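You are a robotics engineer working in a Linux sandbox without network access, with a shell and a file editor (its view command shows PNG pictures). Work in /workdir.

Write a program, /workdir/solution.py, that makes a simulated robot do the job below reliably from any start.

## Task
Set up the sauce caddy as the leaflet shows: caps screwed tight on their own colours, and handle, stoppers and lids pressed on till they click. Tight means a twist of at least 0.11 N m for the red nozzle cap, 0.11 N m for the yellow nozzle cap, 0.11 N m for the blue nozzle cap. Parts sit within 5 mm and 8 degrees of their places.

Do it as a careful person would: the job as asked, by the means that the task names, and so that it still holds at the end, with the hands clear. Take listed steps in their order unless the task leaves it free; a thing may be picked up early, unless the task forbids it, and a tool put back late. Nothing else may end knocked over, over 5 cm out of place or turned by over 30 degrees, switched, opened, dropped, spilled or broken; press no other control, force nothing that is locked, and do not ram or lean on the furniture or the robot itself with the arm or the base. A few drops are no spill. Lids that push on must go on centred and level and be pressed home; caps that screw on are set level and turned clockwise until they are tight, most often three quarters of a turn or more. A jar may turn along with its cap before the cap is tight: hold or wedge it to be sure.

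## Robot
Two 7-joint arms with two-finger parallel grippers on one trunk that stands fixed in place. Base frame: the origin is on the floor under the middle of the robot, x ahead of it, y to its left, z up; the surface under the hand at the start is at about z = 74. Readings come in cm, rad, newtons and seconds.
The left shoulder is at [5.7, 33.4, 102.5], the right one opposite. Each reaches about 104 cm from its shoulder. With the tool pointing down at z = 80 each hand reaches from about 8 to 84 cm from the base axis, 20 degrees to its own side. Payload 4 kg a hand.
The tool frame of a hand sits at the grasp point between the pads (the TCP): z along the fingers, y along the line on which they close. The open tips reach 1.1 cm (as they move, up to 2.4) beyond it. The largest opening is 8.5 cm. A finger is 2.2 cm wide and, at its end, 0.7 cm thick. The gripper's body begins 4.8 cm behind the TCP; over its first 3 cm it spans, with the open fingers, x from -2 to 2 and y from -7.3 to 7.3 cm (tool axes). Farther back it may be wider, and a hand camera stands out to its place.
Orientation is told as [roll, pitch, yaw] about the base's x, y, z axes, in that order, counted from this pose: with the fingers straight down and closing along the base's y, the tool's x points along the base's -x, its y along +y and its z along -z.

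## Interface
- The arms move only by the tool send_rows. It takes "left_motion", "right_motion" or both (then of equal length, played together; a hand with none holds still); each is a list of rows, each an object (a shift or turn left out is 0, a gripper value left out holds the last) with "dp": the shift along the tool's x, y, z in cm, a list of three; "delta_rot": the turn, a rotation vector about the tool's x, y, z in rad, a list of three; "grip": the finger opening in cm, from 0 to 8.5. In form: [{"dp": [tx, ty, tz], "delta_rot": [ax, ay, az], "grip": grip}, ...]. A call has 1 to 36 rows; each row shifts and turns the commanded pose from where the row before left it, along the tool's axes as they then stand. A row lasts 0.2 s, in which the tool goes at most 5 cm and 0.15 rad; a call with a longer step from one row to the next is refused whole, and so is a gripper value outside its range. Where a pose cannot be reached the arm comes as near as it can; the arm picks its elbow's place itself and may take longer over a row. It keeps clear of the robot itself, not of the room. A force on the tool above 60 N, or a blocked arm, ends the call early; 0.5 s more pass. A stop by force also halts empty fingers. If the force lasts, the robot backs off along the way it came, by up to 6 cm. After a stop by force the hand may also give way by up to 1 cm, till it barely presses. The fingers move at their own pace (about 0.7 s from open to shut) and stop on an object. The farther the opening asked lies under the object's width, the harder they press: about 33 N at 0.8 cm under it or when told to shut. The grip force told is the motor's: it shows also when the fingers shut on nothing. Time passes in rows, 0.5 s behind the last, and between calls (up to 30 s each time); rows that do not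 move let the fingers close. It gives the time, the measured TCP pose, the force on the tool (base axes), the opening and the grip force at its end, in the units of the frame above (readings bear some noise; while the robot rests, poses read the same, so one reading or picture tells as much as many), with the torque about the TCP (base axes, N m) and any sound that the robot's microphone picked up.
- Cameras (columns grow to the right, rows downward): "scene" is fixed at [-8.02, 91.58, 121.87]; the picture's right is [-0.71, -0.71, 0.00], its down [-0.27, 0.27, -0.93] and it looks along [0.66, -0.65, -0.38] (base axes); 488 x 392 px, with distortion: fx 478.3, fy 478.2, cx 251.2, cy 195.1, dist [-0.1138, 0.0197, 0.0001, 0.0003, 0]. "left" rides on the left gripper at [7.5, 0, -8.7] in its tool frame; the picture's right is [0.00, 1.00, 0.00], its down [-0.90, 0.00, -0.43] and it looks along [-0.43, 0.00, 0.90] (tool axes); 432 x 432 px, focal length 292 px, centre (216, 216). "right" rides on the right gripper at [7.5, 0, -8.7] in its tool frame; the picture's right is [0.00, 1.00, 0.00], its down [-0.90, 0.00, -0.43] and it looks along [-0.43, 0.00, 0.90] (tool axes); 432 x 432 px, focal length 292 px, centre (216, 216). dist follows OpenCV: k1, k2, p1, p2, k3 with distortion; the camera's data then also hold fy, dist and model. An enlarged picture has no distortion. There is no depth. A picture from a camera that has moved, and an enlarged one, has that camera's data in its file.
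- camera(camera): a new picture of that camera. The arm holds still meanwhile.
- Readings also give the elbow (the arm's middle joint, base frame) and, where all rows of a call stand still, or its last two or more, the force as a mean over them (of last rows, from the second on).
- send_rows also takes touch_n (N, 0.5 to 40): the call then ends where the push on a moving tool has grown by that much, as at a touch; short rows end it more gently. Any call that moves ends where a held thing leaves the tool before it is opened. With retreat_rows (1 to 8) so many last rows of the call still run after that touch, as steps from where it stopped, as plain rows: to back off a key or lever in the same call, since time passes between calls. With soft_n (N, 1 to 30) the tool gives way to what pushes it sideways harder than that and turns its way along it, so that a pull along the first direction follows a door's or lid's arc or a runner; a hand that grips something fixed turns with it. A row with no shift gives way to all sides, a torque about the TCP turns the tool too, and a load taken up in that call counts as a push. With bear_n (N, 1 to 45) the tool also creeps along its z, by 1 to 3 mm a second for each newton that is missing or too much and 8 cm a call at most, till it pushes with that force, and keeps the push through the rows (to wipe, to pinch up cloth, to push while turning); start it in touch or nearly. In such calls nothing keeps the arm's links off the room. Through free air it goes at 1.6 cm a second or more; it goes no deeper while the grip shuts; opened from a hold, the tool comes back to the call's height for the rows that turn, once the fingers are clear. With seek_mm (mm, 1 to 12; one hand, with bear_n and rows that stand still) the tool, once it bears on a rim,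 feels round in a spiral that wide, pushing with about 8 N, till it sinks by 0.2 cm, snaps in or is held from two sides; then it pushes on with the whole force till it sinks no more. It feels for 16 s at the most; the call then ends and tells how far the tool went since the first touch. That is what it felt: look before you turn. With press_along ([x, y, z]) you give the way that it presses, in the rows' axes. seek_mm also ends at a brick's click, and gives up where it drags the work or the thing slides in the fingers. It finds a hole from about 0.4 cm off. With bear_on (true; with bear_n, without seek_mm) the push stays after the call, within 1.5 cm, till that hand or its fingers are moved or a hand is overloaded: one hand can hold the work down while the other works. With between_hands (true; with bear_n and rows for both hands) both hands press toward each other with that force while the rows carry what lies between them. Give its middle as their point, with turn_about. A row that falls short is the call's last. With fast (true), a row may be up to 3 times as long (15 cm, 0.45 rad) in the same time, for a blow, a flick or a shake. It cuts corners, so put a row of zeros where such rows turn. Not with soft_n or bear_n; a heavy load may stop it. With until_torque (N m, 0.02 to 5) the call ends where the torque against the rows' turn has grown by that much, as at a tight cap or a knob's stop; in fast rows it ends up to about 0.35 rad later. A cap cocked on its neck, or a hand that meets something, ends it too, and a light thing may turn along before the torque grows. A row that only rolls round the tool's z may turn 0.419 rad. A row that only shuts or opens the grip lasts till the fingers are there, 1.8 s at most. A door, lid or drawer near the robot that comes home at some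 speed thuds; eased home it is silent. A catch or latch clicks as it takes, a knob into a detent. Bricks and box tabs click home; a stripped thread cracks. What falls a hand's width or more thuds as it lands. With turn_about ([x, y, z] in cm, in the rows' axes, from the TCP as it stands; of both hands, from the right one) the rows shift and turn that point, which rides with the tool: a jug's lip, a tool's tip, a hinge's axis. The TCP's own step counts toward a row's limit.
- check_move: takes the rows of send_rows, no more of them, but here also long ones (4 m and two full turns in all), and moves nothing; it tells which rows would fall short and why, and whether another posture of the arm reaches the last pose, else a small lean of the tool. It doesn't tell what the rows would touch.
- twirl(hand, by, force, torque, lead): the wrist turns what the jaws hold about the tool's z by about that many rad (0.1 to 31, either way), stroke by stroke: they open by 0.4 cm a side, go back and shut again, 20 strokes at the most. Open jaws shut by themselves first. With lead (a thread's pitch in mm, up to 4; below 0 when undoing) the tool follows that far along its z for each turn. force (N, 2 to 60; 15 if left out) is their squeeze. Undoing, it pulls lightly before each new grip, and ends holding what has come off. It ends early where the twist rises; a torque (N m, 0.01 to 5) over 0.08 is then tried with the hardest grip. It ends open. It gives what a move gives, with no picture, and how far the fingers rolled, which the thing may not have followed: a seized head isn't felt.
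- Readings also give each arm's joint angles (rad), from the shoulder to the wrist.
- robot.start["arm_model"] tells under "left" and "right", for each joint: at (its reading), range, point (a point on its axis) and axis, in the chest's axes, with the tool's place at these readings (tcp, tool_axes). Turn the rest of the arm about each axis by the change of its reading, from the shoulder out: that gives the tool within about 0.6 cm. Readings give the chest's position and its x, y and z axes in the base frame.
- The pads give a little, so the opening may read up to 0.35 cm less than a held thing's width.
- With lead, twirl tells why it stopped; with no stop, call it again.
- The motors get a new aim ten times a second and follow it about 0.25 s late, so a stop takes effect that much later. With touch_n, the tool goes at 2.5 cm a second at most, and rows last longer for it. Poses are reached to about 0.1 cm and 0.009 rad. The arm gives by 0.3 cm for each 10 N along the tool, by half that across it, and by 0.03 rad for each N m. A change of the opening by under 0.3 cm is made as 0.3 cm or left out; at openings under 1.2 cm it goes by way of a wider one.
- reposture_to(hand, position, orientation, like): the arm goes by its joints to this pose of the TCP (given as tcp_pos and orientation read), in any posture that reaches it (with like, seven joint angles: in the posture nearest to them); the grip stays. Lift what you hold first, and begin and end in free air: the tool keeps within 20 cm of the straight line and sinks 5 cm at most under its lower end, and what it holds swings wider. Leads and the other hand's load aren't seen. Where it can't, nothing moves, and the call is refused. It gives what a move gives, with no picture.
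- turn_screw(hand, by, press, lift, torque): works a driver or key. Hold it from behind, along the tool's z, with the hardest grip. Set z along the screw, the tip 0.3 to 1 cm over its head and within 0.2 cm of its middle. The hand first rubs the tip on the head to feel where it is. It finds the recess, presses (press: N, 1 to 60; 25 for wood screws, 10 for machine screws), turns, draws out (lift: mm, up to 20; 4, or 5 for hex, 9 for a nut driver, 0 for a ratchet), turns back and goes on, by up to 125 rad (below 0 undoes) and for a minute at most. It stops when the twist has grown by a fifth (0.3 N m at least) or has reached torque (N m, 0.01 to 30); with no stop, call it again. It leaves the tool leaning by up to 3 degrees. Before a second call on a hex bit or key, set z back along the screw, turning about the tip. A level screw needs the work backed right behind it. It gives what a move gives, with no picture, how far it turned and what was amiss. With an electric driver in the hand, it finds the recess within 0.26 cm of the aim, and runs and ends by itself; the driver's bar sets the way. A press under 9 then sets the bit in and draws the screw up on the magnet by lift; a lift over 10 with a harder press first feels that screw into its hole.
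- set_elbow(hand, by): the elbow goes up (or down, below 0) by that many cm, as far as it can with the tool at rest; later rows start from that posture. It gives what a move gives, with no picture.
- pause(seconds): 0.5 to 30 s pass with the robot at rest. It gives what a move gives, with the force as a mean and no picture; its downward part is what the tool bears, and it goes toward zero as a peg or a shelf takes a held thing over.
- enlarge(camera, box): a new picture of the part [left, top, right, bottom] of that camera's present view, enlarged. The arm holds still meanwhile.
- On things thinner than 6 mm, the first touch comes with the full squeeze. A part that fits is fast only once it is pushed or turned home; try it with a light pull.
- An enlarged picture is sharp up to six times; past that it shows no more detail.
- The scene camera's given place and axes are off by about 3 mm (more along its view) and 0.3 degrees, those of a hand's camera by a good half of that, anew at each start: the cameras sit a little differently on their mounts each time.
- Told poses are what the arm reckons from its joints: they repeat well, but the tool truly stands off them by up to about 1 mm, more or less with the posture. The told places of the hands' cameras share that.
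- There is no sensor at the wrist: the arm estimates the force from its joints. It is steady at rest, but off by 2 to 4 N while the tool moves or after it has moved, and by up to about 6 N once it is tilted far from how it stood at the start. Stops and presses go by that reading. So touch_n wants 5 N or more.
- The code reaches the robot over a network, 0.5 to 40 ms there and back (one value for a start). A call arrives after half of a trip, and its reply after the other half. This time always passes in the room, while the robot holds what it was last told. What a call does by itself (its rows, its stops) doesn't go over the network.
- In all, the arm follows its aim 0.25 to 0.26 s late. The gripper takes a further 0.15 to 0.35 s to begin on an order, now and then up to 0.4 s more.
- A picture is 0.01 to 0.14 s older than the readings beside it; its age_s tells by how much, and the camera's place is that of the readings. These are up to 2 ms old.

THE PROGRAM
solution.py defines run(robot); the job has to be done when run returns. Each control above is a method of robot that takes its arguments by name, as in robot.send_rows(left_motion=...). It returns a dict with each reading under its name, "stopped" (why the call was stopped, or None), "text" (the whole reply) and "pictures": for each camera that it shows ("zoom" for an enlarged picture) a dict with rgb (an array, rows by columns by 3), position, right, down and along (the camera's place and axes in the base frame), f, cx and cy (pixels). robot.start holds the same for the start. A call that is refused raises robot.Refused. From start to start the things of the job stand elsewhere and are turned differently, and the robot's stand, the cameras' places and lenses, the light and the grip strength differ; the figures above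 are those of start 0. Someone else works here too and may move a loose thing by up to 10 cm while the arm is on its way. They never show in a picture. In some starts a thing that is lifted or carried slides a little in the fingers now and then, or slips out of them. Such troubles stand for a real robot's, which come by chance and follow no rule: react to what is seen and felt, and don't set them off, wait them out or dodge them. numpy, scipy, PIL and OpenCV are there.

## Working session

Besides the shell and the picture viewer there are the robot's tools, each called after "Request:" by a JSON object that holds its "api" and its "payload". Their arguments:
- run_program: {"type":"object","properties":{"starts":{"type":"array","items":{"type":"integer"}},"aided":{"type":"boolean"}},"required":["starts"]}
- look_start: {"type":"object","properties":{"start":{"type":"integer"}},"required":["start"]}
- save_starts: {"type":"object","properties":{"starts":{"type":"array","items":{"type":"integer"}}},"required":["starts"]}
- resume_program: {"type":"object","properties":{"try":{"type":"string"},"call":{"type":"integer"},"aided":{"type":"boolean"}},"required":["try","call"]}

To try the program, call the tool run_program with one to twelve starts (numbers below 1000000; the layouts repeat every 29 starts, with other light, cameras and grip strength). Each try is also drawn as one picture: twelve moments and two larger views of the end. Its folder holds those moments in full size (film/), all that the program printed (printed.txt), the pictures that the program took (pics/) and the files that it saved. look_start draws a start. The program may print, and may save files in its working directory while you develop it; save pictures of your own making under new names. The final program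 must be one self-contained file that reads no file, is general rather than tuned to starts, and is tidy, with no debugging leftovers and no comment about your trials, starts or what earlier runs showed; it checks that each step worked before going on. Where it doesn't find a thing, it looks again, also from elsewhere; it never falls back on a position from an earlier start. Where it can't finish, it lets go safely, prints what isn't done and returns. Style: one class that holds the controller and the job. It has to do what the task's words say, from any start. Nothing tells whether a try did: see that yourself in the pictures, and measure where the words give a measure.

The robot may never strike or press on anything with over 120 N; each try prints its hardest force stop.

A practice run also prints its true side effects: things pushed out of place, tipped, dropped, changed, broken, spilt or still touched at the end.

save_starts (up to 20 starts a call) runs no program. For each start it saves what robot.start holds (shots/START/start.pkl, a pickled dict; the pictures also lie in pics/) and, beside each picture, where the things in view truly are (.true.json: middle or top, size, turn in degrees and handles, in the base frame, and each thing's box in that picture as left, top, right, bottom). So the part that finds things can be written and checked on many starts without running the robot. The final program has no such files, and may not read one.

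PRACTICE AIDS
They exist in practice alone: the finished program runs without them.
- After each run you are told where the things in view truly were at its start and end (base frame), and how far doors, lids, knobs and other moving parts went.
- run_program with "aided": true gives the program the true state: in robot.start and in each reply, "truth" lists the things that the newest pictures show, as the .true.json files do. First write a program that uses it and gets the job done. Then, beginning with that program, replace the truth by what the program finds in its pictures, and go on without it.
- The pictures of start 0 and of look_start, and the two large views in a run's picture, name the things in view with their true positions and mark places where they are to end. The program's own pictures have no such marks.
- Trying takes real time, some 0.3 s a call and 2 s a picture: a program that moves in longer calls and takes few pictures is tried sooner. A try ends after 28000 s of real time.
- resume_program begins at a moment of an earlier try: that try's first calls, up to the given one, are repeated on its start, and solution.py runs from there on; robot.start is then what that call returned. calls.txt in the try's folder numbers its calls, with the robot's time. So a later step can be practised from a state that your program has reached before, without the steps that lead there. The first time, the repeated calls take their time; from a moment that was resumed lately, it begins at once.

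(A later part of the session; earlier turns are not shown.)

```bash
cd /workdir/dev && cat core.py parts.py kin.py head.py
```

```text
from functools import lru_cache
from itertools import product
from types import SimpleNamespace as Record

import cv2
import numpy as np
from numpy.linalg import inv as inverse, norm
from scipy.spatial import ConvexHull
from scipy.spatial.transform import Rotation

X, Y, Z = np.eye(3)
TABLE, BOARD, FLOOR = 74.0, 74.8, 0.4
ROW, PITCH = 3.05, 5.9
BOARD_SIZE = 15.5, 42
WORK_AREA = (-20, -58), (36, 60)
SIDE, OTHER = {"left": 1, "right": -1}, {"left": "right", "right": "left"}
UPPER_ARM, FOREARM, WRIST, REACH = 42.08, 31.43, 31.0, 72.8
CRUISE, STANDOFF, HUB = 92.5, 8.0, np.array([42, 22, 111.0])
STATIONS = np.array([(6, 10, 0.25), (-6, 38, 0.25), (-2, 42, 1.6), (-5, 20, 1.6), (-7, 12, 3.2), (8, 36, 2.9)])
SIDE_HOLDS = [(4.96, 3.6, 1.2), (4.96, 3.6, 0.6)]
STOP_COST = 3
LEAD, CAP_HOME, TIGHT = 0.33, 10.62, 0.2
TILTS = [0] + [sign * tilt for tilt in (0.17, 0.35, 0.55, 0.8, 1.05, 1.3, np.pi / 2, 1.8, 2.05) for sign in (1, -1)]


# ---------------------------------------------------------------- poses

def unit(v):
    return v / np.maximum(norm(v, axis=-1, keepdims=True), 1e-9)


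def turn(vector):
    return cv2.Rodrigues(np.asarray(vector, float))[0]


def turn_vector(matrix):
    return Rotation.from_matrix(matrix).as_rotvec()


def pose(position=(0, 0, 0), axes=np.eye(3)):
    T = np.eye(4)
    T[:3, :3], T[:3, 3] = axes, position
    return T


def apply(T, points):
    return np.asarray(points, float) @ T[:3, :3].T + T[:3, 3]


def nudged(T, step):
    """T shifted by step[:3] and turned about its own origin by step[3:]."""
    return pose(T[:3, 3] + step[:3], turn(step[3:]) @ T[:3, :3])


def offset(T, origin):
    """The step that nudges origin to T."""
    return np.r_[T[:3, 3] - origin[:3, 3], turn_vector(T[:3, :3] @ origin[:3, :3].T)]


def raised(T, by):
    return pose(T[:3, 3] + Z * by, T[:3, :3])


def upright(position, yaw=0.0):
    return pose(position, turn(Z * yaw))


def downward(position, yaw):
    """The pose of a hand that points straight down."""
    return pose(position, turn(Z * yaw) * (-1, 1, -1))


def angle(a, b, about):
    return np.arctan2(np.cross(a, b) @ about, a @ b)


def swing(a, b):
    """The rotation vector that takes the direction a to the direction b."""
    about = unit(np.cross(a, b) + 1e-7 * np.roll(a, 1) * (1, -1, 1))
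    return about * angle(a, b, about)


def steps(poses, length, arc):
    """The path through the poses in steps of at most this length and this arc."""
    path = [poses[0]]
    for a, b in zip(poses, poses[1:]):
        step = offset(b, a)
        count = int(max(norm(step[:3]) / length, norm(step[3:]) / arc)) + 1
        path += [nudged(a, step * (i + 1) / count) for i in range(count)]
    return path


def rows(path):
    moves = [inverse(a) @ b for a, b in zip(path, path[1:])]
    return [{"dp": move[:3, 3].tolist(), "delta_rot": turn_vector(move[:3, :3]).tolist()} for move in moves]


# ---------------------------------------------------------------- shapes

def box(x, y, z):
    return np.array([(a, b, c) for a in x for b in y for c in z], float)


def ring(radius, z, count=20):
    angle = np.arange(count) * 2 * np.pi / count
    return np.c_[radius * np.cos(angle), radius * np.sin(angle), np.full(count, z)]


def cloud(pieces, spacing):
    """Points about this far apart all over the surfaces of convex pieces."""
    points = []
    for piece in pieces:
        for triangle in piece[ConvexHull(piece).simplices]:
            sides = norm(triangle - np.roll(triangle, 1, 0), axis=1)
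            apex, a, b = np.roll(triangle, -sides.argmin() - 1, 0)
            down, across = (np.linspace(0, 1, int(1.5 * side / spacing) + 2) for side in (sides.max(), sides.min()))
            points.append((apex + down[:, None, None] * (a - apex + across[:, None] * (b - a))).reshape(-1, 3))
    points = np.vstack([*pieces, *points])
    return points[np.unique((points / spacing).round(), axis=0, return_index=True)[1]]


def solid(pieces):
    """A union of convex pieces, each given by its corners."""
    planes = [np.unique(ConvexHull(p).equations.round(5), axis=0) for p in pieces]
    corners = np.vstack(pieces)
    middle = (corners.min(0) + corners.max(0)) / 2
    return Record(planes=np.vstack(planes), starts=np.cumsum([0] + [len(p) for p in planes[:-1]]), pieces=pieces,
                  corners=corners, middle=middle, bound=norm(corners - middle, axis=1).max(), profile=None)


def lathe(profile, breaks=()):
    """A round shape. Each entry (radius, height, colour) also colours the surface up to the next entry."""
    rz = np.array([p[:2] for p in profile], float)
    cuts = [0, *breaks, len(rz) - 1]
    shape = solid([np.vstack([ring(r, z) for r, z in rz[a:b + 1]]) for a, b in zip(cuts, cuts[1:])])
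    shape.profile, shape.colours = rz, np.array([p[2] for p in profile[:-1]])
    shape.along = unit(np.diff(rz, axis=0))
    return shape


def plate(loops, thickness, colour, pieces):
    """A flat shape whose anticlockwise outline (and clockwise holes) lie in its y-z plane."""
    shape, edges = solid(pieces), []
    for loop in loops:
        points = np.c_[np.zeros(len(loop)), loop]
        for before, a, b in zip(np.roll(points, 1, 0), points, np.roll(points, -1, 0)):
            rim, rim_before = unit(np.cross(b - a, X)), unit(np.cross(a - before, X))
            half = X * thickness / 2
            edges += [(a + half, b + half, rim, X), (a - half, b - half, rim, -X)]
            if np.cross(a - before, b - a)[0] > 0:
                edges.append((a - half, a + half, rim, rim_before))
    samples = []
    for a, b, first, second in edges:
        count = int(norm(b - a) / 0.3 + 0.5)
        samples += [(a + (b - a) * (i + 0.5) / count, unit(b - a), first, second) for i in range(count)]
    shape.edges, shape.colours = np.array(samples).transpose(1, 0, 2), np.array([colour])
    return shape


def mirrored(half):
    return half + [(-y, z) for y, z in half[::-1]]


def distance(shape, T, points):
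    """A lower bound of each point's signed distance from the shape."""
    local = apply(inverse(T), points)
    height = local @ shape.planes[:, :3].T + shape.planes[:, 3]
    return np.maximum.reduceat(height, shape.starts, axis=1).min(1)


def blocked(shape, T, points, eye, grow=0.0):
    """Which of the points the shape, grown by a margin, hides from the eye."""
    back = inverse(T)
    local, source = apply(back, points), apply(back, eye)
    rays = unit(source - local)
    hidden = np.zeros(len(local), bool)
    near = norm(np.cross(shape.middle - local, rays), axis=1) < shape.bound + grow
    if near.any():
        height = local[near] @ shape.planes[:, :3].T + shape.planes[:, 3] - grow
        slope = (source - local[near]) @ shape.planes[:, :3].T
        at = -height / np.where(np.abs(slope) < 1e-9, 1e-9, slope)
        enter = np.maximum.reduceat(np.where(slope < 0, at, 0), shape.starts, axis=1)
        leave = np.minimum.reduceat(np.where(slope >= 0, at, 1), shape.starts, axis=1)
        hidden[near] = (np.maximum(enter, 0) < np.minimum(leave, 1)).any(1)
    return hidden


def outline(shape, T, eye):
    """Points on the shape's contours and colour borders: places, tangents, outward ways and inner colours."""
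    e = apply(inverse(T), eye)
    if shape.profile is None:
        points, tangents, first, second = shape.edges
        keep = (((e - points) * first).sum(1) > 0) != (((e - points) * second).sum(1) > 0)
        found = [(points[keep], tangents[keep], (first + second)[keep], np.repeat(shape.colours, keep.sum()))]
    else:
        found, rz, along = [], shape.profile, shape.along
        normals = along[:, ::-1] * (1, -1)
        for i in range(1, len(rz) - 1):
            radial = ring(1, 0, int(24 + 12 * rz[i, 0]))
            points, tangents = radial * rz[i, 0] + Z * rz[i, 1], radial[:, [1, 0, 2]] * (-1, 1, 0)
            below, above = (radial * n[0] + Z * n[1] for n in normals[i - 1:i + 1])
            low, high = ((e - points) * below).sum(1) > 0, ((e - points) * above).sum(1) > 0
            if normals[i - 1] @ along[i] < -1e-6:
                keep = low != high
                found.append((points[keep], tangents[keep], (below + above)[keep], shape.colours[i - low[keep]]))
            if shape.colours[i - 1] != shape.colours[i]:
                side = i if shape.colours[i - 1] == "white" else i - 1
                outward = (radial * along[side, 0] + Z * along[side, 1]) * (-1 if side == i else 1)
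                keep = np.minimum((unit(e - points) * below).sum(1), (unit(e - points) * above).sum(1)) > 0.2
                found.append((points[keep], tangents[keep], outward[keep], np.repeat(shape.colours[side], keep.sum())))
        for (a, b, n, colour) in zip(rz, rz[1:], normals, shape.colours):
            cosine = (a[0] - n[1] * (e[2] - a[1]) / n[0]) / max(np.hypot(*e[:2]), 1e-6) if abs(n[0]) > 0.05 else 1
            count = int(norm(b - a) / 0.25 + 0.5)
            if abs(cosine) < 1 and count:
                for angle in np.arctan2(e[1], e[0]) + np.arccos(cosine) * np.array([1, -1]):
                    basis = np.array([[np.cos(angle), np.sin(angle), 0], Z])
                    points = (a + (b - a) * (np.arange(count)[:, None] + 0.5) / count) @ basis
                    found.append((points, np.tile(unit(b - a) @ basis, (count, 1)), np.tile(n @ basis, (count, 1)),
                                  np.repeat(colour, count)))
    points, tangents, outward, colours = (np.concatenate(column) for column in zip(*found))
    points = apply(T, points)
    keep = ~blocked(shape, T, points + 0.15 * unit(eye - points), eye, -0.03)
    return points[keep], tangents[keep] @ T[:3, :3].T, outward[keep] @ T[:3, :3].T, colours[keep]


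def bottle_shape(body, label):
    return lathe([(0, 0, body), (2.21, 0, body), (2.48, 0.28, body), (2.48, 4.7, label), (2.48, 8.74, body),
                  (2.3, 9.79, body), (1.46, 10.55, "white"), (1.46, 11.64, "white"), (1.29, 11.9, "white"),
                  (0, 11.9, "")], [6])


def cap_shape(colour):
    return lathe([(r, z, colour) for r, z in [(0, 0), (1.88, 0), (1.88, 1.64), (1.72, 1.84), (0.52, 1.84), (0.4, 2.6),
                                              (0.39, 3.81), (0.27, 4.2), (0, 4.2)]], [4])


def stopper_shape(colour):
    return lathe([(r, z, colour) for r, z in [(0, 0), (0.82, 0), (0.82, 1.73), (0.64, 2.0), (0, 2.0)]])


def jar_shape(colour):
    return lathe([(0, 0, colour), (2.25, 0, colour), (2.44, 0.22, colour), (2.44, 3.6, "white"), (2.44, 5.2, colour),
                  (2.4, 5.45, colour), (2.18, 5.6, colour), (2.18, 6.62, colour), (2.05, 6.8, colour), (0, 6.8, "")], [6])


def lid_shape(colour):
    return lathe([(r, z, colour) for r, z in [(0, 0), (2.52, 0), (2.52, 1.46), (1.5, 1.56), (0, 1.6)]])


def tray_shape(w=6.04, l=9.04, h=4.4, wall=0.25):
    pieces = [box((-w, w), (-l, l), (0, FLOOR))]
    for s in (1, -1):
        pieces += [box((s * w, s * (w - wall)), (-l, l), (0, h)), box((-w, w), (s * l, s * (l - wall)), (0, h))]
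    return plate([mirrored([(l, 0), (l, h)])], 2 * w, "teal", pieces)


SHAKER = lathe([(r, z, "steel") for r, z in [(0, 0), (2.1, 0), (2.28, 0.2), (2.28, 7.81), (1.93, 8.57), (1.19, 8.8),
                                             (0, 8.8)]])
DIVIDER = plate([mirrored([(5.55, 0), (5.7, 0.3), (5.7, 4), (0.57, 4), (0.37, 3.6), (0.37, 2)])], 0.4, "orange",
                [box((-0.2, 0.2), (-5.7, 5.7), (0, 4))])
HANDLE = plate([mirrored([(2.48, 0), (2.68, 0.35), (2.68, 2.05), (3.22, 2.05), (3.22, 0.35), (3.42, 0), (8.55, 0),
                          (8.7, 0.3), (8.7, 4), (6, 4), (4.6, 8), (4.6, 12.4)]), mirrored([(3.6, 10.9), (3.6, 8)])],
               0.6, "black", [box((-0.3, 0.3), (-8.7, 8.7), (0, 4)), box((-0.3, 0.3), (-4.6, 4.6), (10.9, 12.4)),
                              np.vstack([box((-0.3, 0.3), (-6, 6), (4,)), box((-0.3, 0.3), (-4.6, 4.6), (8,))]),
                              box((-0.3, 0.3), (3.6, 4.6), (8, 10.9)), box((-0.3, 0.3), (-4.6, -3.6), (8, 10.9))])
CLIPS = [solid([box((-0.9, 0.9), (s * y - 0.6, s * y + 0.6), (0, 1.6)) for s in (1, -1)]) for y in (4.0, 6.5)]
STAND = solid([np.vstack([box((-1, 0.5), (-21.5, 21.5), (-0.5, 30.5)), box((12,), (-21.5, 21.5), (5,))])])
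NEIGHBOURS = solid([box((-20, 8), (-95, -60), (0, 4.5)), box((8, 45), (-95, -58.5), (0, 12))])


def slab(thickness, width, height, colour):
    return plate([mirrored([(width / 2, 0), (width / 2, height)])], thickness, colour,
                 [box((-thickness / 2, thickness / 2), (-width / 2, width / 2), (0, height))])


def tip_reach(opening):
    """How far the finger tips stand beyond the TCP."""
    return np.sqrt(5.75 ** 2 - (opening / 2 - 0.57) ** 2) - 3.3


@lru_cache(None)
def gripper(opening):
    """The hand in its tool frame: a solid that hides things from its camera, and balls that cover all of it."""
    w, tip = opening / 2, tip_reach(opening)
    knuckle = 6.9 - 0.02 * (opening - 3.8) ** 2
    finger = [box((-1.1, 1.1), (w, w + 0.7), (tip - 3.75, tip)),
              box((-0.75, 0.75), (w + 0.6, w + 1.35), (tip - 4.2, tip - 0.6)),
              np.vstack([box((-1.8, 1.8), (w + 0.2, w + 1.4), (tip - 3.8, tip - 4.8)), box((-2, 2), (0.6, 2.1), (-7.8,))]),
              np.vstack([box((-1.35, 1.35), (w + 1.2,), (tip - 4.1,)), box((-1.35, 1.35), (w + 3.4,), (tip - 4.7, tip - 5.5)),
                         box((-1.0, 1.0), (3.0, knuckle), (-8.3,)), box((-1.0, 1.0), (knuckle + 0.3,), (tip - 9.6,))])]
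    pads, links = (pieces + [p * (1, -1, 1) for p in pieces] for pieces in (finger[:2], finger[2:]))
    links.append(np.vstack([box((-1.6, 1.6), (-2, 2), (-4.8,)), box((-2, 2), (-4.3, 4.3), (-8, -10))]))
    body = [np.vstack([ring(3.8, -9.9), ring(3.8, -14), ring(4.7, -16), ring(4.7, -35)]),
            box((-5.6, -3), (-1.7, 1.7), (-8.2, -12.5)), box((6.8, 9.4), (-1.3, 1.3), (-8.7, -11.3)),
            box((3, 7.8), (-4.5, 4.5), (-13, -16))]
    shape = solid(pads + links)
    shape.whole = solid(pads + links + body)
    shape.balls = np.vstack([np.pad(cloud(pieces, spacing), ((0, 0), (0, 1)), constant_values=radius)
                             for pieces, spacing, radius in ((pads, 0.45, 0), (links, 0.9, 0.15), (body, 1.8, 0.5))])
    return shape


# ---------------------------------------------------------------- pictures

HUES = {"red": (3, 8, 0.42), "orange": (22, 4, 0.42), "tan": (31, 5, 0.35), "yellow": (45, 7, 0.45),
        "green": (118, 26, 0.2), "teal": (183, 16, 0.25), "blue": (219, 10, 0.36), "pink": (345, 11, 0.19)}
MOUNT = pose((7.5, 0, -8.7), turn(-0.4459 * Y) @ np.c_[Y, -X, Z])


def ramp(value, start, end):
    return np.clip((value - start) / (end - start), 0, 1)


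def likeness(pixels, colour, depth=1.0):
    """How much each white-balanced pixel looks like the colour, from 0 to 1. A lower depth lets paler shades pass."""
    hue, saturation, value = np.moveaxis(cv2.cvtColor(pixels, cv2.COLOR_RGB2HSV), -1, 0)
    if colour == "white":
        return ramp(saturation, 0.35, 0.2) * ramp(value, 0.35, 0.5)
    if colour == "steel":
        return ramp(saturation, 0.45, 0.3) * ramp(value, 0.1, 0.2)
< truncated lines 321-420 >
        return values[:, 3 + by:values.shape[1] - 3 + by]

    contrast = contrast_of(shifted(strip, 1) - shifted(strip, -1) + 0.5 * (shifted(strip, 2) - shifted(strip, -2)))
    before, after = (shifted(inside, -2) + shifted(inside, -3)) / 2, (shifted(inside, 2) + shifted(inside, 3)) / 2
    trust = trust_in(contrast, before, after, colours)[:, 1:-1]
    low, mid, high = contrast[:, :-2], contrast[:, 1:-1], contrast[:, 2:]
    trust = trust * ((mid >= low) & (mid > high))
    best = (trust * np.exp(-0.8 * (ticks[4:-4] / span) ** 2)).argmax(1)
    low, mid, high, trust = (values[np.arange(len(best)), best] for values in (low, mid, high, trust))
    shift = best - span + np.clip(0.5 * (high - low) / np.maximum(2 * mid - low - high, 1e-6), -0.5, 0.5)
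    sector = (np.arctan2(normal[:, 1], normal[:, 0]) * 4 / np.pi).round().astype(int) % 8
    say = np.where(colours == "white", 0.5, 1)
    say = say / (1 + np.bincount(sector, say)[sector] / 4)
    weight = say * trust / (1 + (shift / np.maximum(0.7, reach * scale / 3)) ** 2) / (1 + (0.05 * scale) ** 2)
    confirmed = ramp(trust, 0.1, 0.3) / (1 + (shift / (0.8 + 0.07 * scale)) ** 4)
    return Record(points=points, gradient=across * scale[:, None], shift=shift, weight=weight, confirmed=confirmed, say=say)


def slopes(edges, frame):
    """How the edges' shifts in the picture grow with a step along and about the frame's axes."""
    return np.c_[edges.gradient @ frame[:3, :3], np.cross(edges.points - frame[:3, 3], edges.gradient) @ frame[:3, :3]]


# ---------------------------------------------------------------- the job's things

def thing(name, shape, holds=(), base=None, seat=(0, 0, 0), yaw=0.0, entry=4.0, fastening=None, edge_holds=()):
    """Something on the table, at the pose T once it is found.

    Each hold is a width, the lowest height of the pads and how far tilted fingers may pass the middle.
    An edge hold, for a plate that lies flat, is the y and z of a place on it and its width there.
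    The seat is the thing's place on its base, and the entry is how deep it goes in there.
    """
    return Record(name=name, shape=shape, skin=cloud(shape.pieces, 0.6), holds=holds, base=base, entry=entry,
                  seat=upright(seat, yaw), fastening=fastening, edge_holds=edge_holds, T=None, mounted=False, fast=False)


def leaflet_steps(tray):
    """The parts in the leaflet's order. The tray's x points to its back row and its y to the left."""
    sauces = [("peanut", "tan", "yellow", 0), ("chilli", "red", "red", PITCH), ("soy", "brown", "blue", -PITCH)]
    toppings = [("green", PITCH), ("pink", -PITCH)]
    dividers = [thing(f"{side} divider", DIVIDER, [(0.4, 2.1, 0), (0.4, 3.35, 0), (0.4, 2.1, -7.5)], tray, (0, y / 2, FLOOR), np.pi / 2,
                      edge_holds=[(at, 2, 4) for at in (4.5, -4.5, 2.3, -2.3, 0, 5.7, -5.7)]) for side, y in (("left", PITCH), ("right", -PITCH))]
    handle = thing("handle", HANDLE, [(0.6, 10.5, 0), (0.6, 11.7, 0)], tray, (0, 0, FLOOR), fastening="press",
                   edge_holds=[(at, 2, 4) for at in (7.45, -7.45, 8.4, -8.4)])
    bottles = [thing(f"{sauce} bottle", bottle_shape(body, colour), [(2.92, 10.7, 0.5), (4.96, 7, 1.2), *SIDE_HOLDS],
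                     tray, (ROW, y, FLOOR)) for sauce, body, colour, y in sauces]
    caps = [thing(f"{colour} cap", cap_shape(colour), [(3.78, 0.3, 0.5)], bottle, (0, 0, 11.1), entry=0.9,
                  fastening="screw") for bottle, (_, _, colour, _) in zip(bottles, sauces)]
    stoppers = [thing(f"{colour} stopper", stopper_shape(colour), [(1.65, 0.3, 0.6), (1.65, -0.3, 0.6)], cap, (0, 0, 2.75),
                      entry=1.5, fastening="press") for cap, (_, _, colour, _) in zip(caps, sauces)]
    shaker = thing("shaker", SHAKER, [(4.56, 6.2, 0.6), (4.56, 4.6, 1.4), (4.56, 2, 1.2)], tray, (-ROW, 0, FLOOR))
    jars = [thing(f"{colour} jar", jar_shape(colour), [(4.88, 4.3, 1.0), (4.36, 5.7, 0.5), (4.88, 3, 1.2), (4.88, 1, 1.2)], tray,
                  (-ROW, y, FLOOR)) for colour, y in toppings]
    lids = [thing(f"{colour} lid", lid_shape(colour), [(5.04, 0.3, 0.5)], jar, (0, 0, 5.7), entry=1.2,
                  fastening="press") for jar, (colour, _) in zip(jars, toppings)]
    return [*dividers, handle, *bottles, *caps, *stoppers, shaker, *jars, *lids]


def is_done(part):
    return part.mounted and (part.fast or not part.fastening)


def is_round(item):
    return item.shape.profile is not None


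def is_tiny(item):
    return item.shape.bound < 2


def is_dull(item):
    return item.shape.colours[0] in ("steel", "black", "brown")


def resting(shape, axes, x, y, ground):
    """The pose in which the shape, turned this way, rests on the ground with its middle over x, y."""
    middle = axes @ shape.middle
    return pose((x - middle[0], y - middle[1], ground - (shape.corners @ axes[2]).min()), axes)


def turned_over(item):
    """The motion, in the item's frame, that swaps its top and its bottom."""
    return pose(2 * item.shape.middle, turn(X * np.pi))


def middle_of(item):
    return apply(item.T, item.shape.middle)


def top_of(item):
    """A few points on the item's upper end."""
    points = item.skin[item.skin[:, 2] > item.skin[:, 2].max() - 2.5]
    return points[::len(points) // 40 + 1]


def shows_hole(view, stopper):
    """Whether the stopper's end that faces the camera has a dark middle within a bright rim."""
    axis, ray = stopper.T[:3, 2], view.T[:3, 3] - middle_of(stopper)
    frame = np.array([axis * np.sign(axis @ ray), unit(np.cross(axis, ray)), Z])
    points = middle_of(stopper) + box((0.88, 1, 1.12), (-0.65, -0.25, 0, 0.25, 0.65), (0,)) @ frame
    values = sample(cv2.GaussianBlur(view.image, None, 2), project(view, points.reshape(3, 5, 3))).max(2)
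    return (values[:, 1:4].mean(1) < 0.8 * values[:, ::4].min(1)).any()


def tilt_of(T):
    return np.arccos(np.clip(T[2, 2], -1, 1))


def leans(T):
    return abs(np.sin(2 * tilt_of(T))) > 0.1


def is_seat(T):
    """Whether a part at T stands in the caddy rather than on the board or the table."""
    return T[2, 3] > BOARD + FLOOR / 2 and tilt_of(T) < 0.1


def rise_from(part, T):
    """How far straight up the part must go from T to be free."""
    return part.entry + 0.7 if is_seat(T) else 1.0 if is_round(part) else 2.5


def rest_doubt(T, slack):
    """The likely error of a resting thing's pose along and about the base's axes."""
    return (slack, slack, 0.1, 0.05, 0.05, 0.2) if leans(T) else (slack, slack, 0.02, 0.002, 0.002, 0.2)


# ---------------------------------------------------------------- the arms

def shoulder(hand):
    return np.array([6, 33 * SIDE[hand], 102.5])


def wrist_of(T):
    return T[:3, 3] - WRIST * T[:3, 2]


def backed(T, by):
    return T @ pose(-Z * by)


def posture(hand, T, flare=0.3):
    """The joint angles for the tool's pose with the elbow up and a little out; None if it is out of reach."""
    side, tool, span = SIDE[hand], T[:3, 2], wrist_of(T) - shoulder(hand)
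    length = norm(span)
    if not 28 < length < REACH + 0.01:
        return None
    ahead = span / length
    left = unit(np.cross(Z, ahead))
    rise = np.arccos((UPPER_ARM ** 2 + length ** 2 - FOREARM ** 2) / (2 * UPPER_ARM * length))
    upper = ahead * np.cos(rise) + (np.cross(ahead, left) * np.cos(flare) + side * left * np.sin(flare)) * np.sin(rise)
    fore = unit(span - UPPER_ARM * upper)
    first, second, third = unit(np.cross([Z, upper, fore], [upper, fore, tool]))
    return np.array([-side * np.arctan2(upper[1], upper[0]), angle(Z, upper, first), side * angle(first, second, upper),
                     angle(upper, fore, second), side * angle(second, third, fore), angle(fore, tool, third),
                     side * angle(third, -T[:3, 1], tool)])


def strain(hand, T):
    """A cost that grows as the pose comes near the arm's limits."""
    joints, wrist = posture(hand, T), wrist_of(T)
    if joints is None:
        return np.inf
    length = norm(wrist - shoulder(hand))
    near = np.array([(length - 70) / 3, (38 - length) / 7, (abs(joints[4]) - 2.1) / 0.6, (joints[5] - 1.65) / 0.3,
                     (0.7 - joints[5]) / 0.4, (abs(joints[6]) - 2.0) / 0.65, (36 - np.hypot(*wrist[:2])) / 10,
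                     (-SIDE[hand] * wrist[1] - 10) / 20])
    return np.inf if near.max() > 1 else (np.maximum(near, 0) ** 2).sum()


def within_reach(hand, T):
    """The pose, leant about the TCP as far as the arm's length calls for."""
    out = T[:3, 3] - shoulder(hand)
    widest = np.arccos(np.clip((out @ out + WRIST ** 2 - REACH ** 2) / (2 * WRIST * norm(out)), -1, 1))
    lean = swing(T[:3, 2], unit(out))
    return nudged(T, np.r_[0, 0, 0, unit(lean) * max(norm(lean) - widest, 0)])


def meeting(hand, up=-X):
    """Where a hand holds a part out for the other one: from the side, high above everything and about upright.

    The part's top points along up in the tool's frame.
    """
    tilt, roll = np.arccos(np.clip(-up[2], -0.32, 0.54)), angle(up * (1, 1, 0) - 0.001 * X, -X, Z)
    spot = 46, -6 * SIDE[hand], 103 + 9 * max(tilt - np.pi / 2, 0) - 2 * abs(up[1])
    return downward(spot, (1.75 - np.pi) * SIDE[hand]) @ pose(axes=turn(-Y * tilt) @ turn(Z * roll))


def twisting(a, b, twist):
    """The way from a to b that tips the tool directly and rolls it about its own axis by the twist."""
    tip = swing(a[:3, 2], b[:3, 2])
    return [pose(a[:3, 3] + (b[:3, 3] - a[:3, 3]) * t, turn(tip * t) @ a[:3, :3] @ turn(Z * twist * t))
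            for t in np.linspace(0, 1, int(2 * (abs(twist) + norm(tip))) + 2)]


def twists(a, b):
    """The short and the long way of rolling the tool from a to b."""
    twist = angle(turn(swing(a[:3, 2], b[:3, 2])) @ a[:3, 0], b[:3, 0], b[:3, 2])
    return twist, twist - np.copysign(2 * np.pi, twist)


def grasp(part, hold, tilt):
    """The tool's pose in the part's frame. A positive tilt lifts the camera."""
    width, low, bite = hold
    past = bite * abs(np.sin(tilt))
    if is_round(part) and abs(tilt) > 0.6:
        past = min(past, width / 2 - 0.2 - 1.1 * abs(np.cos(tilt)))
    tips = pose((-np.sign(tilt) * past, 0, low + 1.1 * abs(np.sin(tilt))), turn(Y * tilt) * (-1, 1, -1))
    return upright((0, 0, 0), 0 if is_round(part) else np.pi / 2) @ backed(tips, tip_reach(width))


def grasps(part, holds):
    """The part's grasps in which only the pads touch it, each with its width, its tilt and a cost."""
    for tilt, (rank, hold), flip in product(TILTS if is_round(part) else TILTS[:9], enumerate(holds), (0, 1)):
        tool, balls = grasp(part, hold, tilt), gripper(round(hold[0] + 0.6, 1)).balls
        tool = turned_over(part) @ tool if flip else tool
        if abs(tilt) * flip < 1 and (distance(part.shape, inverse(tool), balls[:, :3]) - balls[:, 3]).min() > 0.05:
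            yield Record(tool=tool, width=hold[0], tilt=np.pi - tilt_of(tool), cost=0.3 * rank + 0.7 * (tilt != 0),
                         lever=abs(hold[1] + 1.1 - part.shape.middle[2]) * is_round(part))
    for (y, z, width), skew, way in product(part.edge_holds, (0, 0.15, -0.15, 0.35, -0.35, 0.55, -0.55), (1, -1)):
        half, cos, sin = part.shape.corners[:, 0].max(), np.cos(skew), abs(np.sin(skew))
        middle, span = pose((0, y, z), turn(Y * skew) @ np.c_[way * Y, way * Z, X]), width * cos + 2 * half * sin
        yield Record(tool=backed(middle, tip_reach(span) - width / 2 * sin - half * cos + 0.3), width=span,
                     tilt=np.pi / 2 + skew, cost=1 + sin, lever=0)


def by_edges(part, width):
    return not is_round(part) and width > 1


def is_shallow(part, local):
    """Whether the tips take only the very top of a plate that has this pose in the tool's frame. It may hang askew."""
    return not is_round(part) and apply(inverse(local), Z * tip_reach(0))[2] > part.shape.corners[:, 2].max() - 0.9


def spins(round_=True):
    """The turns about its own z that leave a round or a flat part the same."""
    count = 36 if round_ else 2
    return [upright((0, 0, 0), i * 2 * np.pi / count) for i in range(count)]


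def spun_like(part, T, model):
    """The one of the part's equal poses at T that is turned most like the model."""
    local = inverse(T) @ model
    yaw = np.arctan2(local[1, 0] - local[0, 1], local[0, 0] + local[1, 1])
    return T @ upright((0, 0, 0), yaw if is_round(part) else np.round(yaw / np.pi) * np.pi)


def squeezed(part, T):
    """The part's pose in the tool's frame once the pads have centred it and lie flat on it."""
    axes = T[:3, :3]
    if is_round(part):
        change = turn(swing(axes[:, 2], unit(axes[:, 2] * (1, 0, 1))))
    else:
        across = axes[:, np.abs(axes[1]).argmax()]
        change = turn(swing(across, Y * np.sign(across[1])) * (0.5 if is_shallow(part, T) else 1))
    pivot = T[:3, 3] - axes[:, 2] * (axes[:, 2] @ T[:3, 3])
    return pose(pivot * (1, 0, 1) + change @ (T[:3, 3] - pivot), change @ axes)


class SauceCaddy:
    """Finds the caddy's parts with the hand cameras and puts them together."""

    def __init__(self, robot):
        self.robot, self.state = robot, dict(robot.start)
        self.mount_error = {hand: np.zeros(6) for hand in SIDE}
        self.held, self.parked = dict.fromkeys(SIDE), dict.fromkeys(SIDE, False)
        self.random, self.whim, self.snaps = np.random.default_rng(0), 0.0, 0
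        self.white = None
        self.board = thing("board", slab(2 * BOARD_SIZE[0], 2 * BOARD_SIZE[1], BOARD - TABLE, "white"))
        self.leaflet = thing("leaflet", slab(0.3, 42, 30, "white"))
        self.tray = thing("tray", tray_shape())
        self.parts = leaflet_steps(self.tray)
        self.fixtures, self.barred = [], []

    def opening(self, hand):
        return float(np.clip(self.state[f"{hand}_gripper_width"], 0, 8.5))

    def solid_of(self, hand):
        return gripper(round(self.opening(hand), 1)).whole, self.tcp(hand)

    def known(self, *excluded):
        return [item for item in (self.leaflet, self.tray, *self.parts)
                if item.T is not None and not any(item is other for other in excluded)]

    def others(self, *excluded):
        return [(item.shape, item.T) for item in self.known(*excluded)]

    def stack(self, item):
        """The item with all that is mounted on it."""
        return [item] + [each for part in self.parts if part.mounted and part.base is item for each in self.stack(part)]

    def skin_of(self, item):
        """Points in the item's frame all over it and what is mounted on it."""
        return np.vstack([apply(inverse(item.T) @ each.T, each.skin) for each in self.stack(item)])

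    def root(self, item):
        """The bottle or jar that the item is mounted on, or else the item itself."""
        return self.root(item.base) if item.mounted and item.base is not self.tray else item

    def update(self, item, T):
        """Notes the item's new pose. What is mounted on it goes along."""
        for each in self.stack(item)[1:]:
            each.T = T @ inverse(item.T) @ each.T
        item.T = T
```

```bash
cd /workdir/dev && sed -n 312,425p core.py
```

```text
def likeness(pixels, colour, depth=1.0):
    """How much each white-balanced pixel looks like the colour, from 0 to 1. A lower depth lets paler shades pass."""
    hue, saturation, value = np.moveaxis(cv2.cvtColor(pixels, cv2.COLOR_RGB2HSV), -1, 0)
    if colour == "white":
        return ramp(saturation, 0.35, 0.2) * ramp(value, 0.35, 0.5)
    if colour == "steel":
        return ramp(saturation, 0.45, 0.3) * ramp(value, 0.1, 0.2)
    if colour in ("black", "brown"):
        return ramp(value, 0.68, 0.5) * ramp(saturation * value, 0.17, 0.11)
    middle, width, least = HUES[colour] * np.array([1, 1, depth])
    away = np.abs((hue - middle + 180) % 360 - 180)
    return ramp(away, width + 5, width - 2) * ramp(saturation, least - 0.08, least + 0.05) * ramp(value, 0.05, 0.1)


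def white_of(rgb):
    """The colour of the bright, neutral surfaces in a picture."""
    pixels = rgb[::4, ::4].reshape(-1, 3).astype(float)
    grey = pixels[np.ptp(pixels, axis=1) <= np.maximum(0.25 * pixels.max(1), 1)]
    return np.maximum(np.median(grey[grey.sum(1) >= np.percentile(grey.sum(1), 60)], axis=0), 1)


def project(view, points):
    local = (np.asarray(points, float) - view.T[:3, 3]) @ view.T[:3, :3]
    return local[..., :2] / np.maximum(local[..., 2:], 1e-3) * view.f + view.centre


def table_seen(view):
    """Where the rays of every fourth pixel meet the table's plane."""
    pixels = np.dstack(np.meshgrid(*(np.arange(1.5, side, 4) for side in view.size)))
    rays = np.dstack([(pixels - view.centre) / view.f, np.ones(pixels.shape[:2])]) @ view.T[:3, :3].T
    return view.T[:3, 3] + rays * (TABLE - view.T[2, 3]) / np.minimum(rays[..., 2:], -0.01)


def sample(image, at):
    at = at.astype(np.float32)
    return cv2.remap(image, at[..., 0], at[..., 1], cv2.INTER_LINEAR, borderMode=cv2.BORDER_REPLICATE)


def in_sight(view, points, others):
    """Which of the points lie in the picture with neither the fingers nor other things before them."""
    eye, at = view.T[:3, 3], project(view, points)
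    keep = ((points - eye) @ view.T[:3, 2] > 2) & (at > 3).all(1) & (at + 4 < view.size).all(1)
    for hand, tool in view.hands:
        keep[keep] = ~blocked(hand, tool, points[keep], eye, 0.08)
    for other, place in others:
        if keep.any():
            keep[keep] = ~blocked(other, place, points[keep] + 0.5 * unit(eye - points[keep]), eye, 0.03)
    return keep


def contrast_of(change):
    return np.sqrt((change ** 2).sum(-1) - 0.2 * change.sum(-1) ** 2)


def likenesses(pixels, colours):
    """The likeness of each row of pixels to its own colour."""
    like = np.zeros(pixels.shape[:2])
    for colour in set(colours):
        like[colours == colour] = likeness(pixels[colours == colour], colour, 0.6)
    return like


def trust_in(contrast, inside, outside, colours):
    """How much a step in the picture looks like the border of something of these colours."""
    telling = ~np.isin(colours, ("steel", "white"))[:, None]
    return contrast ** 2 / (contrast ** 2 + 0.07 ** 2) * (0.2 + 0.8 * inside) * (1 - 0.7 * outside * telling)


def rough_match(view, shape, T, shifts, others):
    """How well the shape's outline suits the picture at each of the shifts, and how much of it is in sight."""
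    points, tangents, outward, colours = outline(shape, T, view.T[:3, 3])
    keep = in_sight(view, points, others) & (np.arange(len(points)) % (len(points) // 50 + 1) == 0)
    if keep.sum() < 8:
        return np.zeros(len(shifts)), 0
    across = unit(np.cross(points - view.T[:3, 3], tangents))[keep]
    across *= np.sign((across * outward[keep]).sum(1, keepdims=True)) * np.clip(0.08 * shape.bound, 0.25, 0.5)
    inner, outer = (sample(view.image, project(view, (points[keep] + s * across)[:, None] + shifts)) for s in (-1, 1))
    colours = colours[keep]
    trust = trust_in(contrast_of(outer - inner), likenesses(inner, colours), likenesses(outer, colours), colours)
    return trust.sum(0), keep.sum()


def find_edges(view, shape, T, reach, others):
    """Seeks the shape's visible outline in the picture, up to reach cm from where the pose T puts it.

    Returns the points, the gradients of their shifts (pixels per cm), the shifts seen, each one's weight in a fit,
    how well it confirms the pose and its say in that. Points along one edge share their errors, so they share a say.
    """
    eye = view.T[:3, 3]
    points, tangents, outward, colours = outline(shape, T, eye)
    keep = in_sight(view, points, others)
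    points, tangents, outward, colours = (column[keep] for column in (points, tangents, outward, colours))
    local, at = apply(inverse(view.T), points), project(view, points)
    if not len(points):
        return Record(points=points, gradient=points, **dict.fromkeys(("shift", "weight", "confirmed", "say"), np.zeros(0)))
    across = np.cross(points - eye, tangents)
    across *= np.sign((across * outward).sum(1, keepdims=True)) + 1e-9
    across /= np.maximum(norm((across @ view.T[:3, :3])[:, :2], axis=1, keepdims=True), 1e-9)
    normal, scale = (across @ view.T[:3, :3])[:, :2], view.f / local[:, 2]
    span = int(np.clip(reach * np.median(scale), 2.5, 45) + 0.5)
    ticks = np.arange(-span - 4, span + 5)
    line = at[:, None] + ticks[None, :, None] * normal[:, None]
    side = normal[:, None, ::-1] * (1.2, -1.2)
    strip = (sample(view.image, line - side) + sample(view.image, line) + sample(view.image, line + side)) / 3
    inside = likenesses(strip, colours)

    def shifted(values, by):
        return values[:, 3 + by:values.shape[1] - 3 + by]

    contrast = contrast_of(shifted(strip, 1) - shifted(strip, -1) + 0.5 * (shifted(strip, 2) - shifted(strip, -2)))
    before, after = (shifted(inside, -2) + shifted(inside, -3)) / 2, (shifted(inside, 2) + shifted(inside, 3)) / 2
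    trust = trust_in(contrast, before, after, colours)[:, 1:-1]
```

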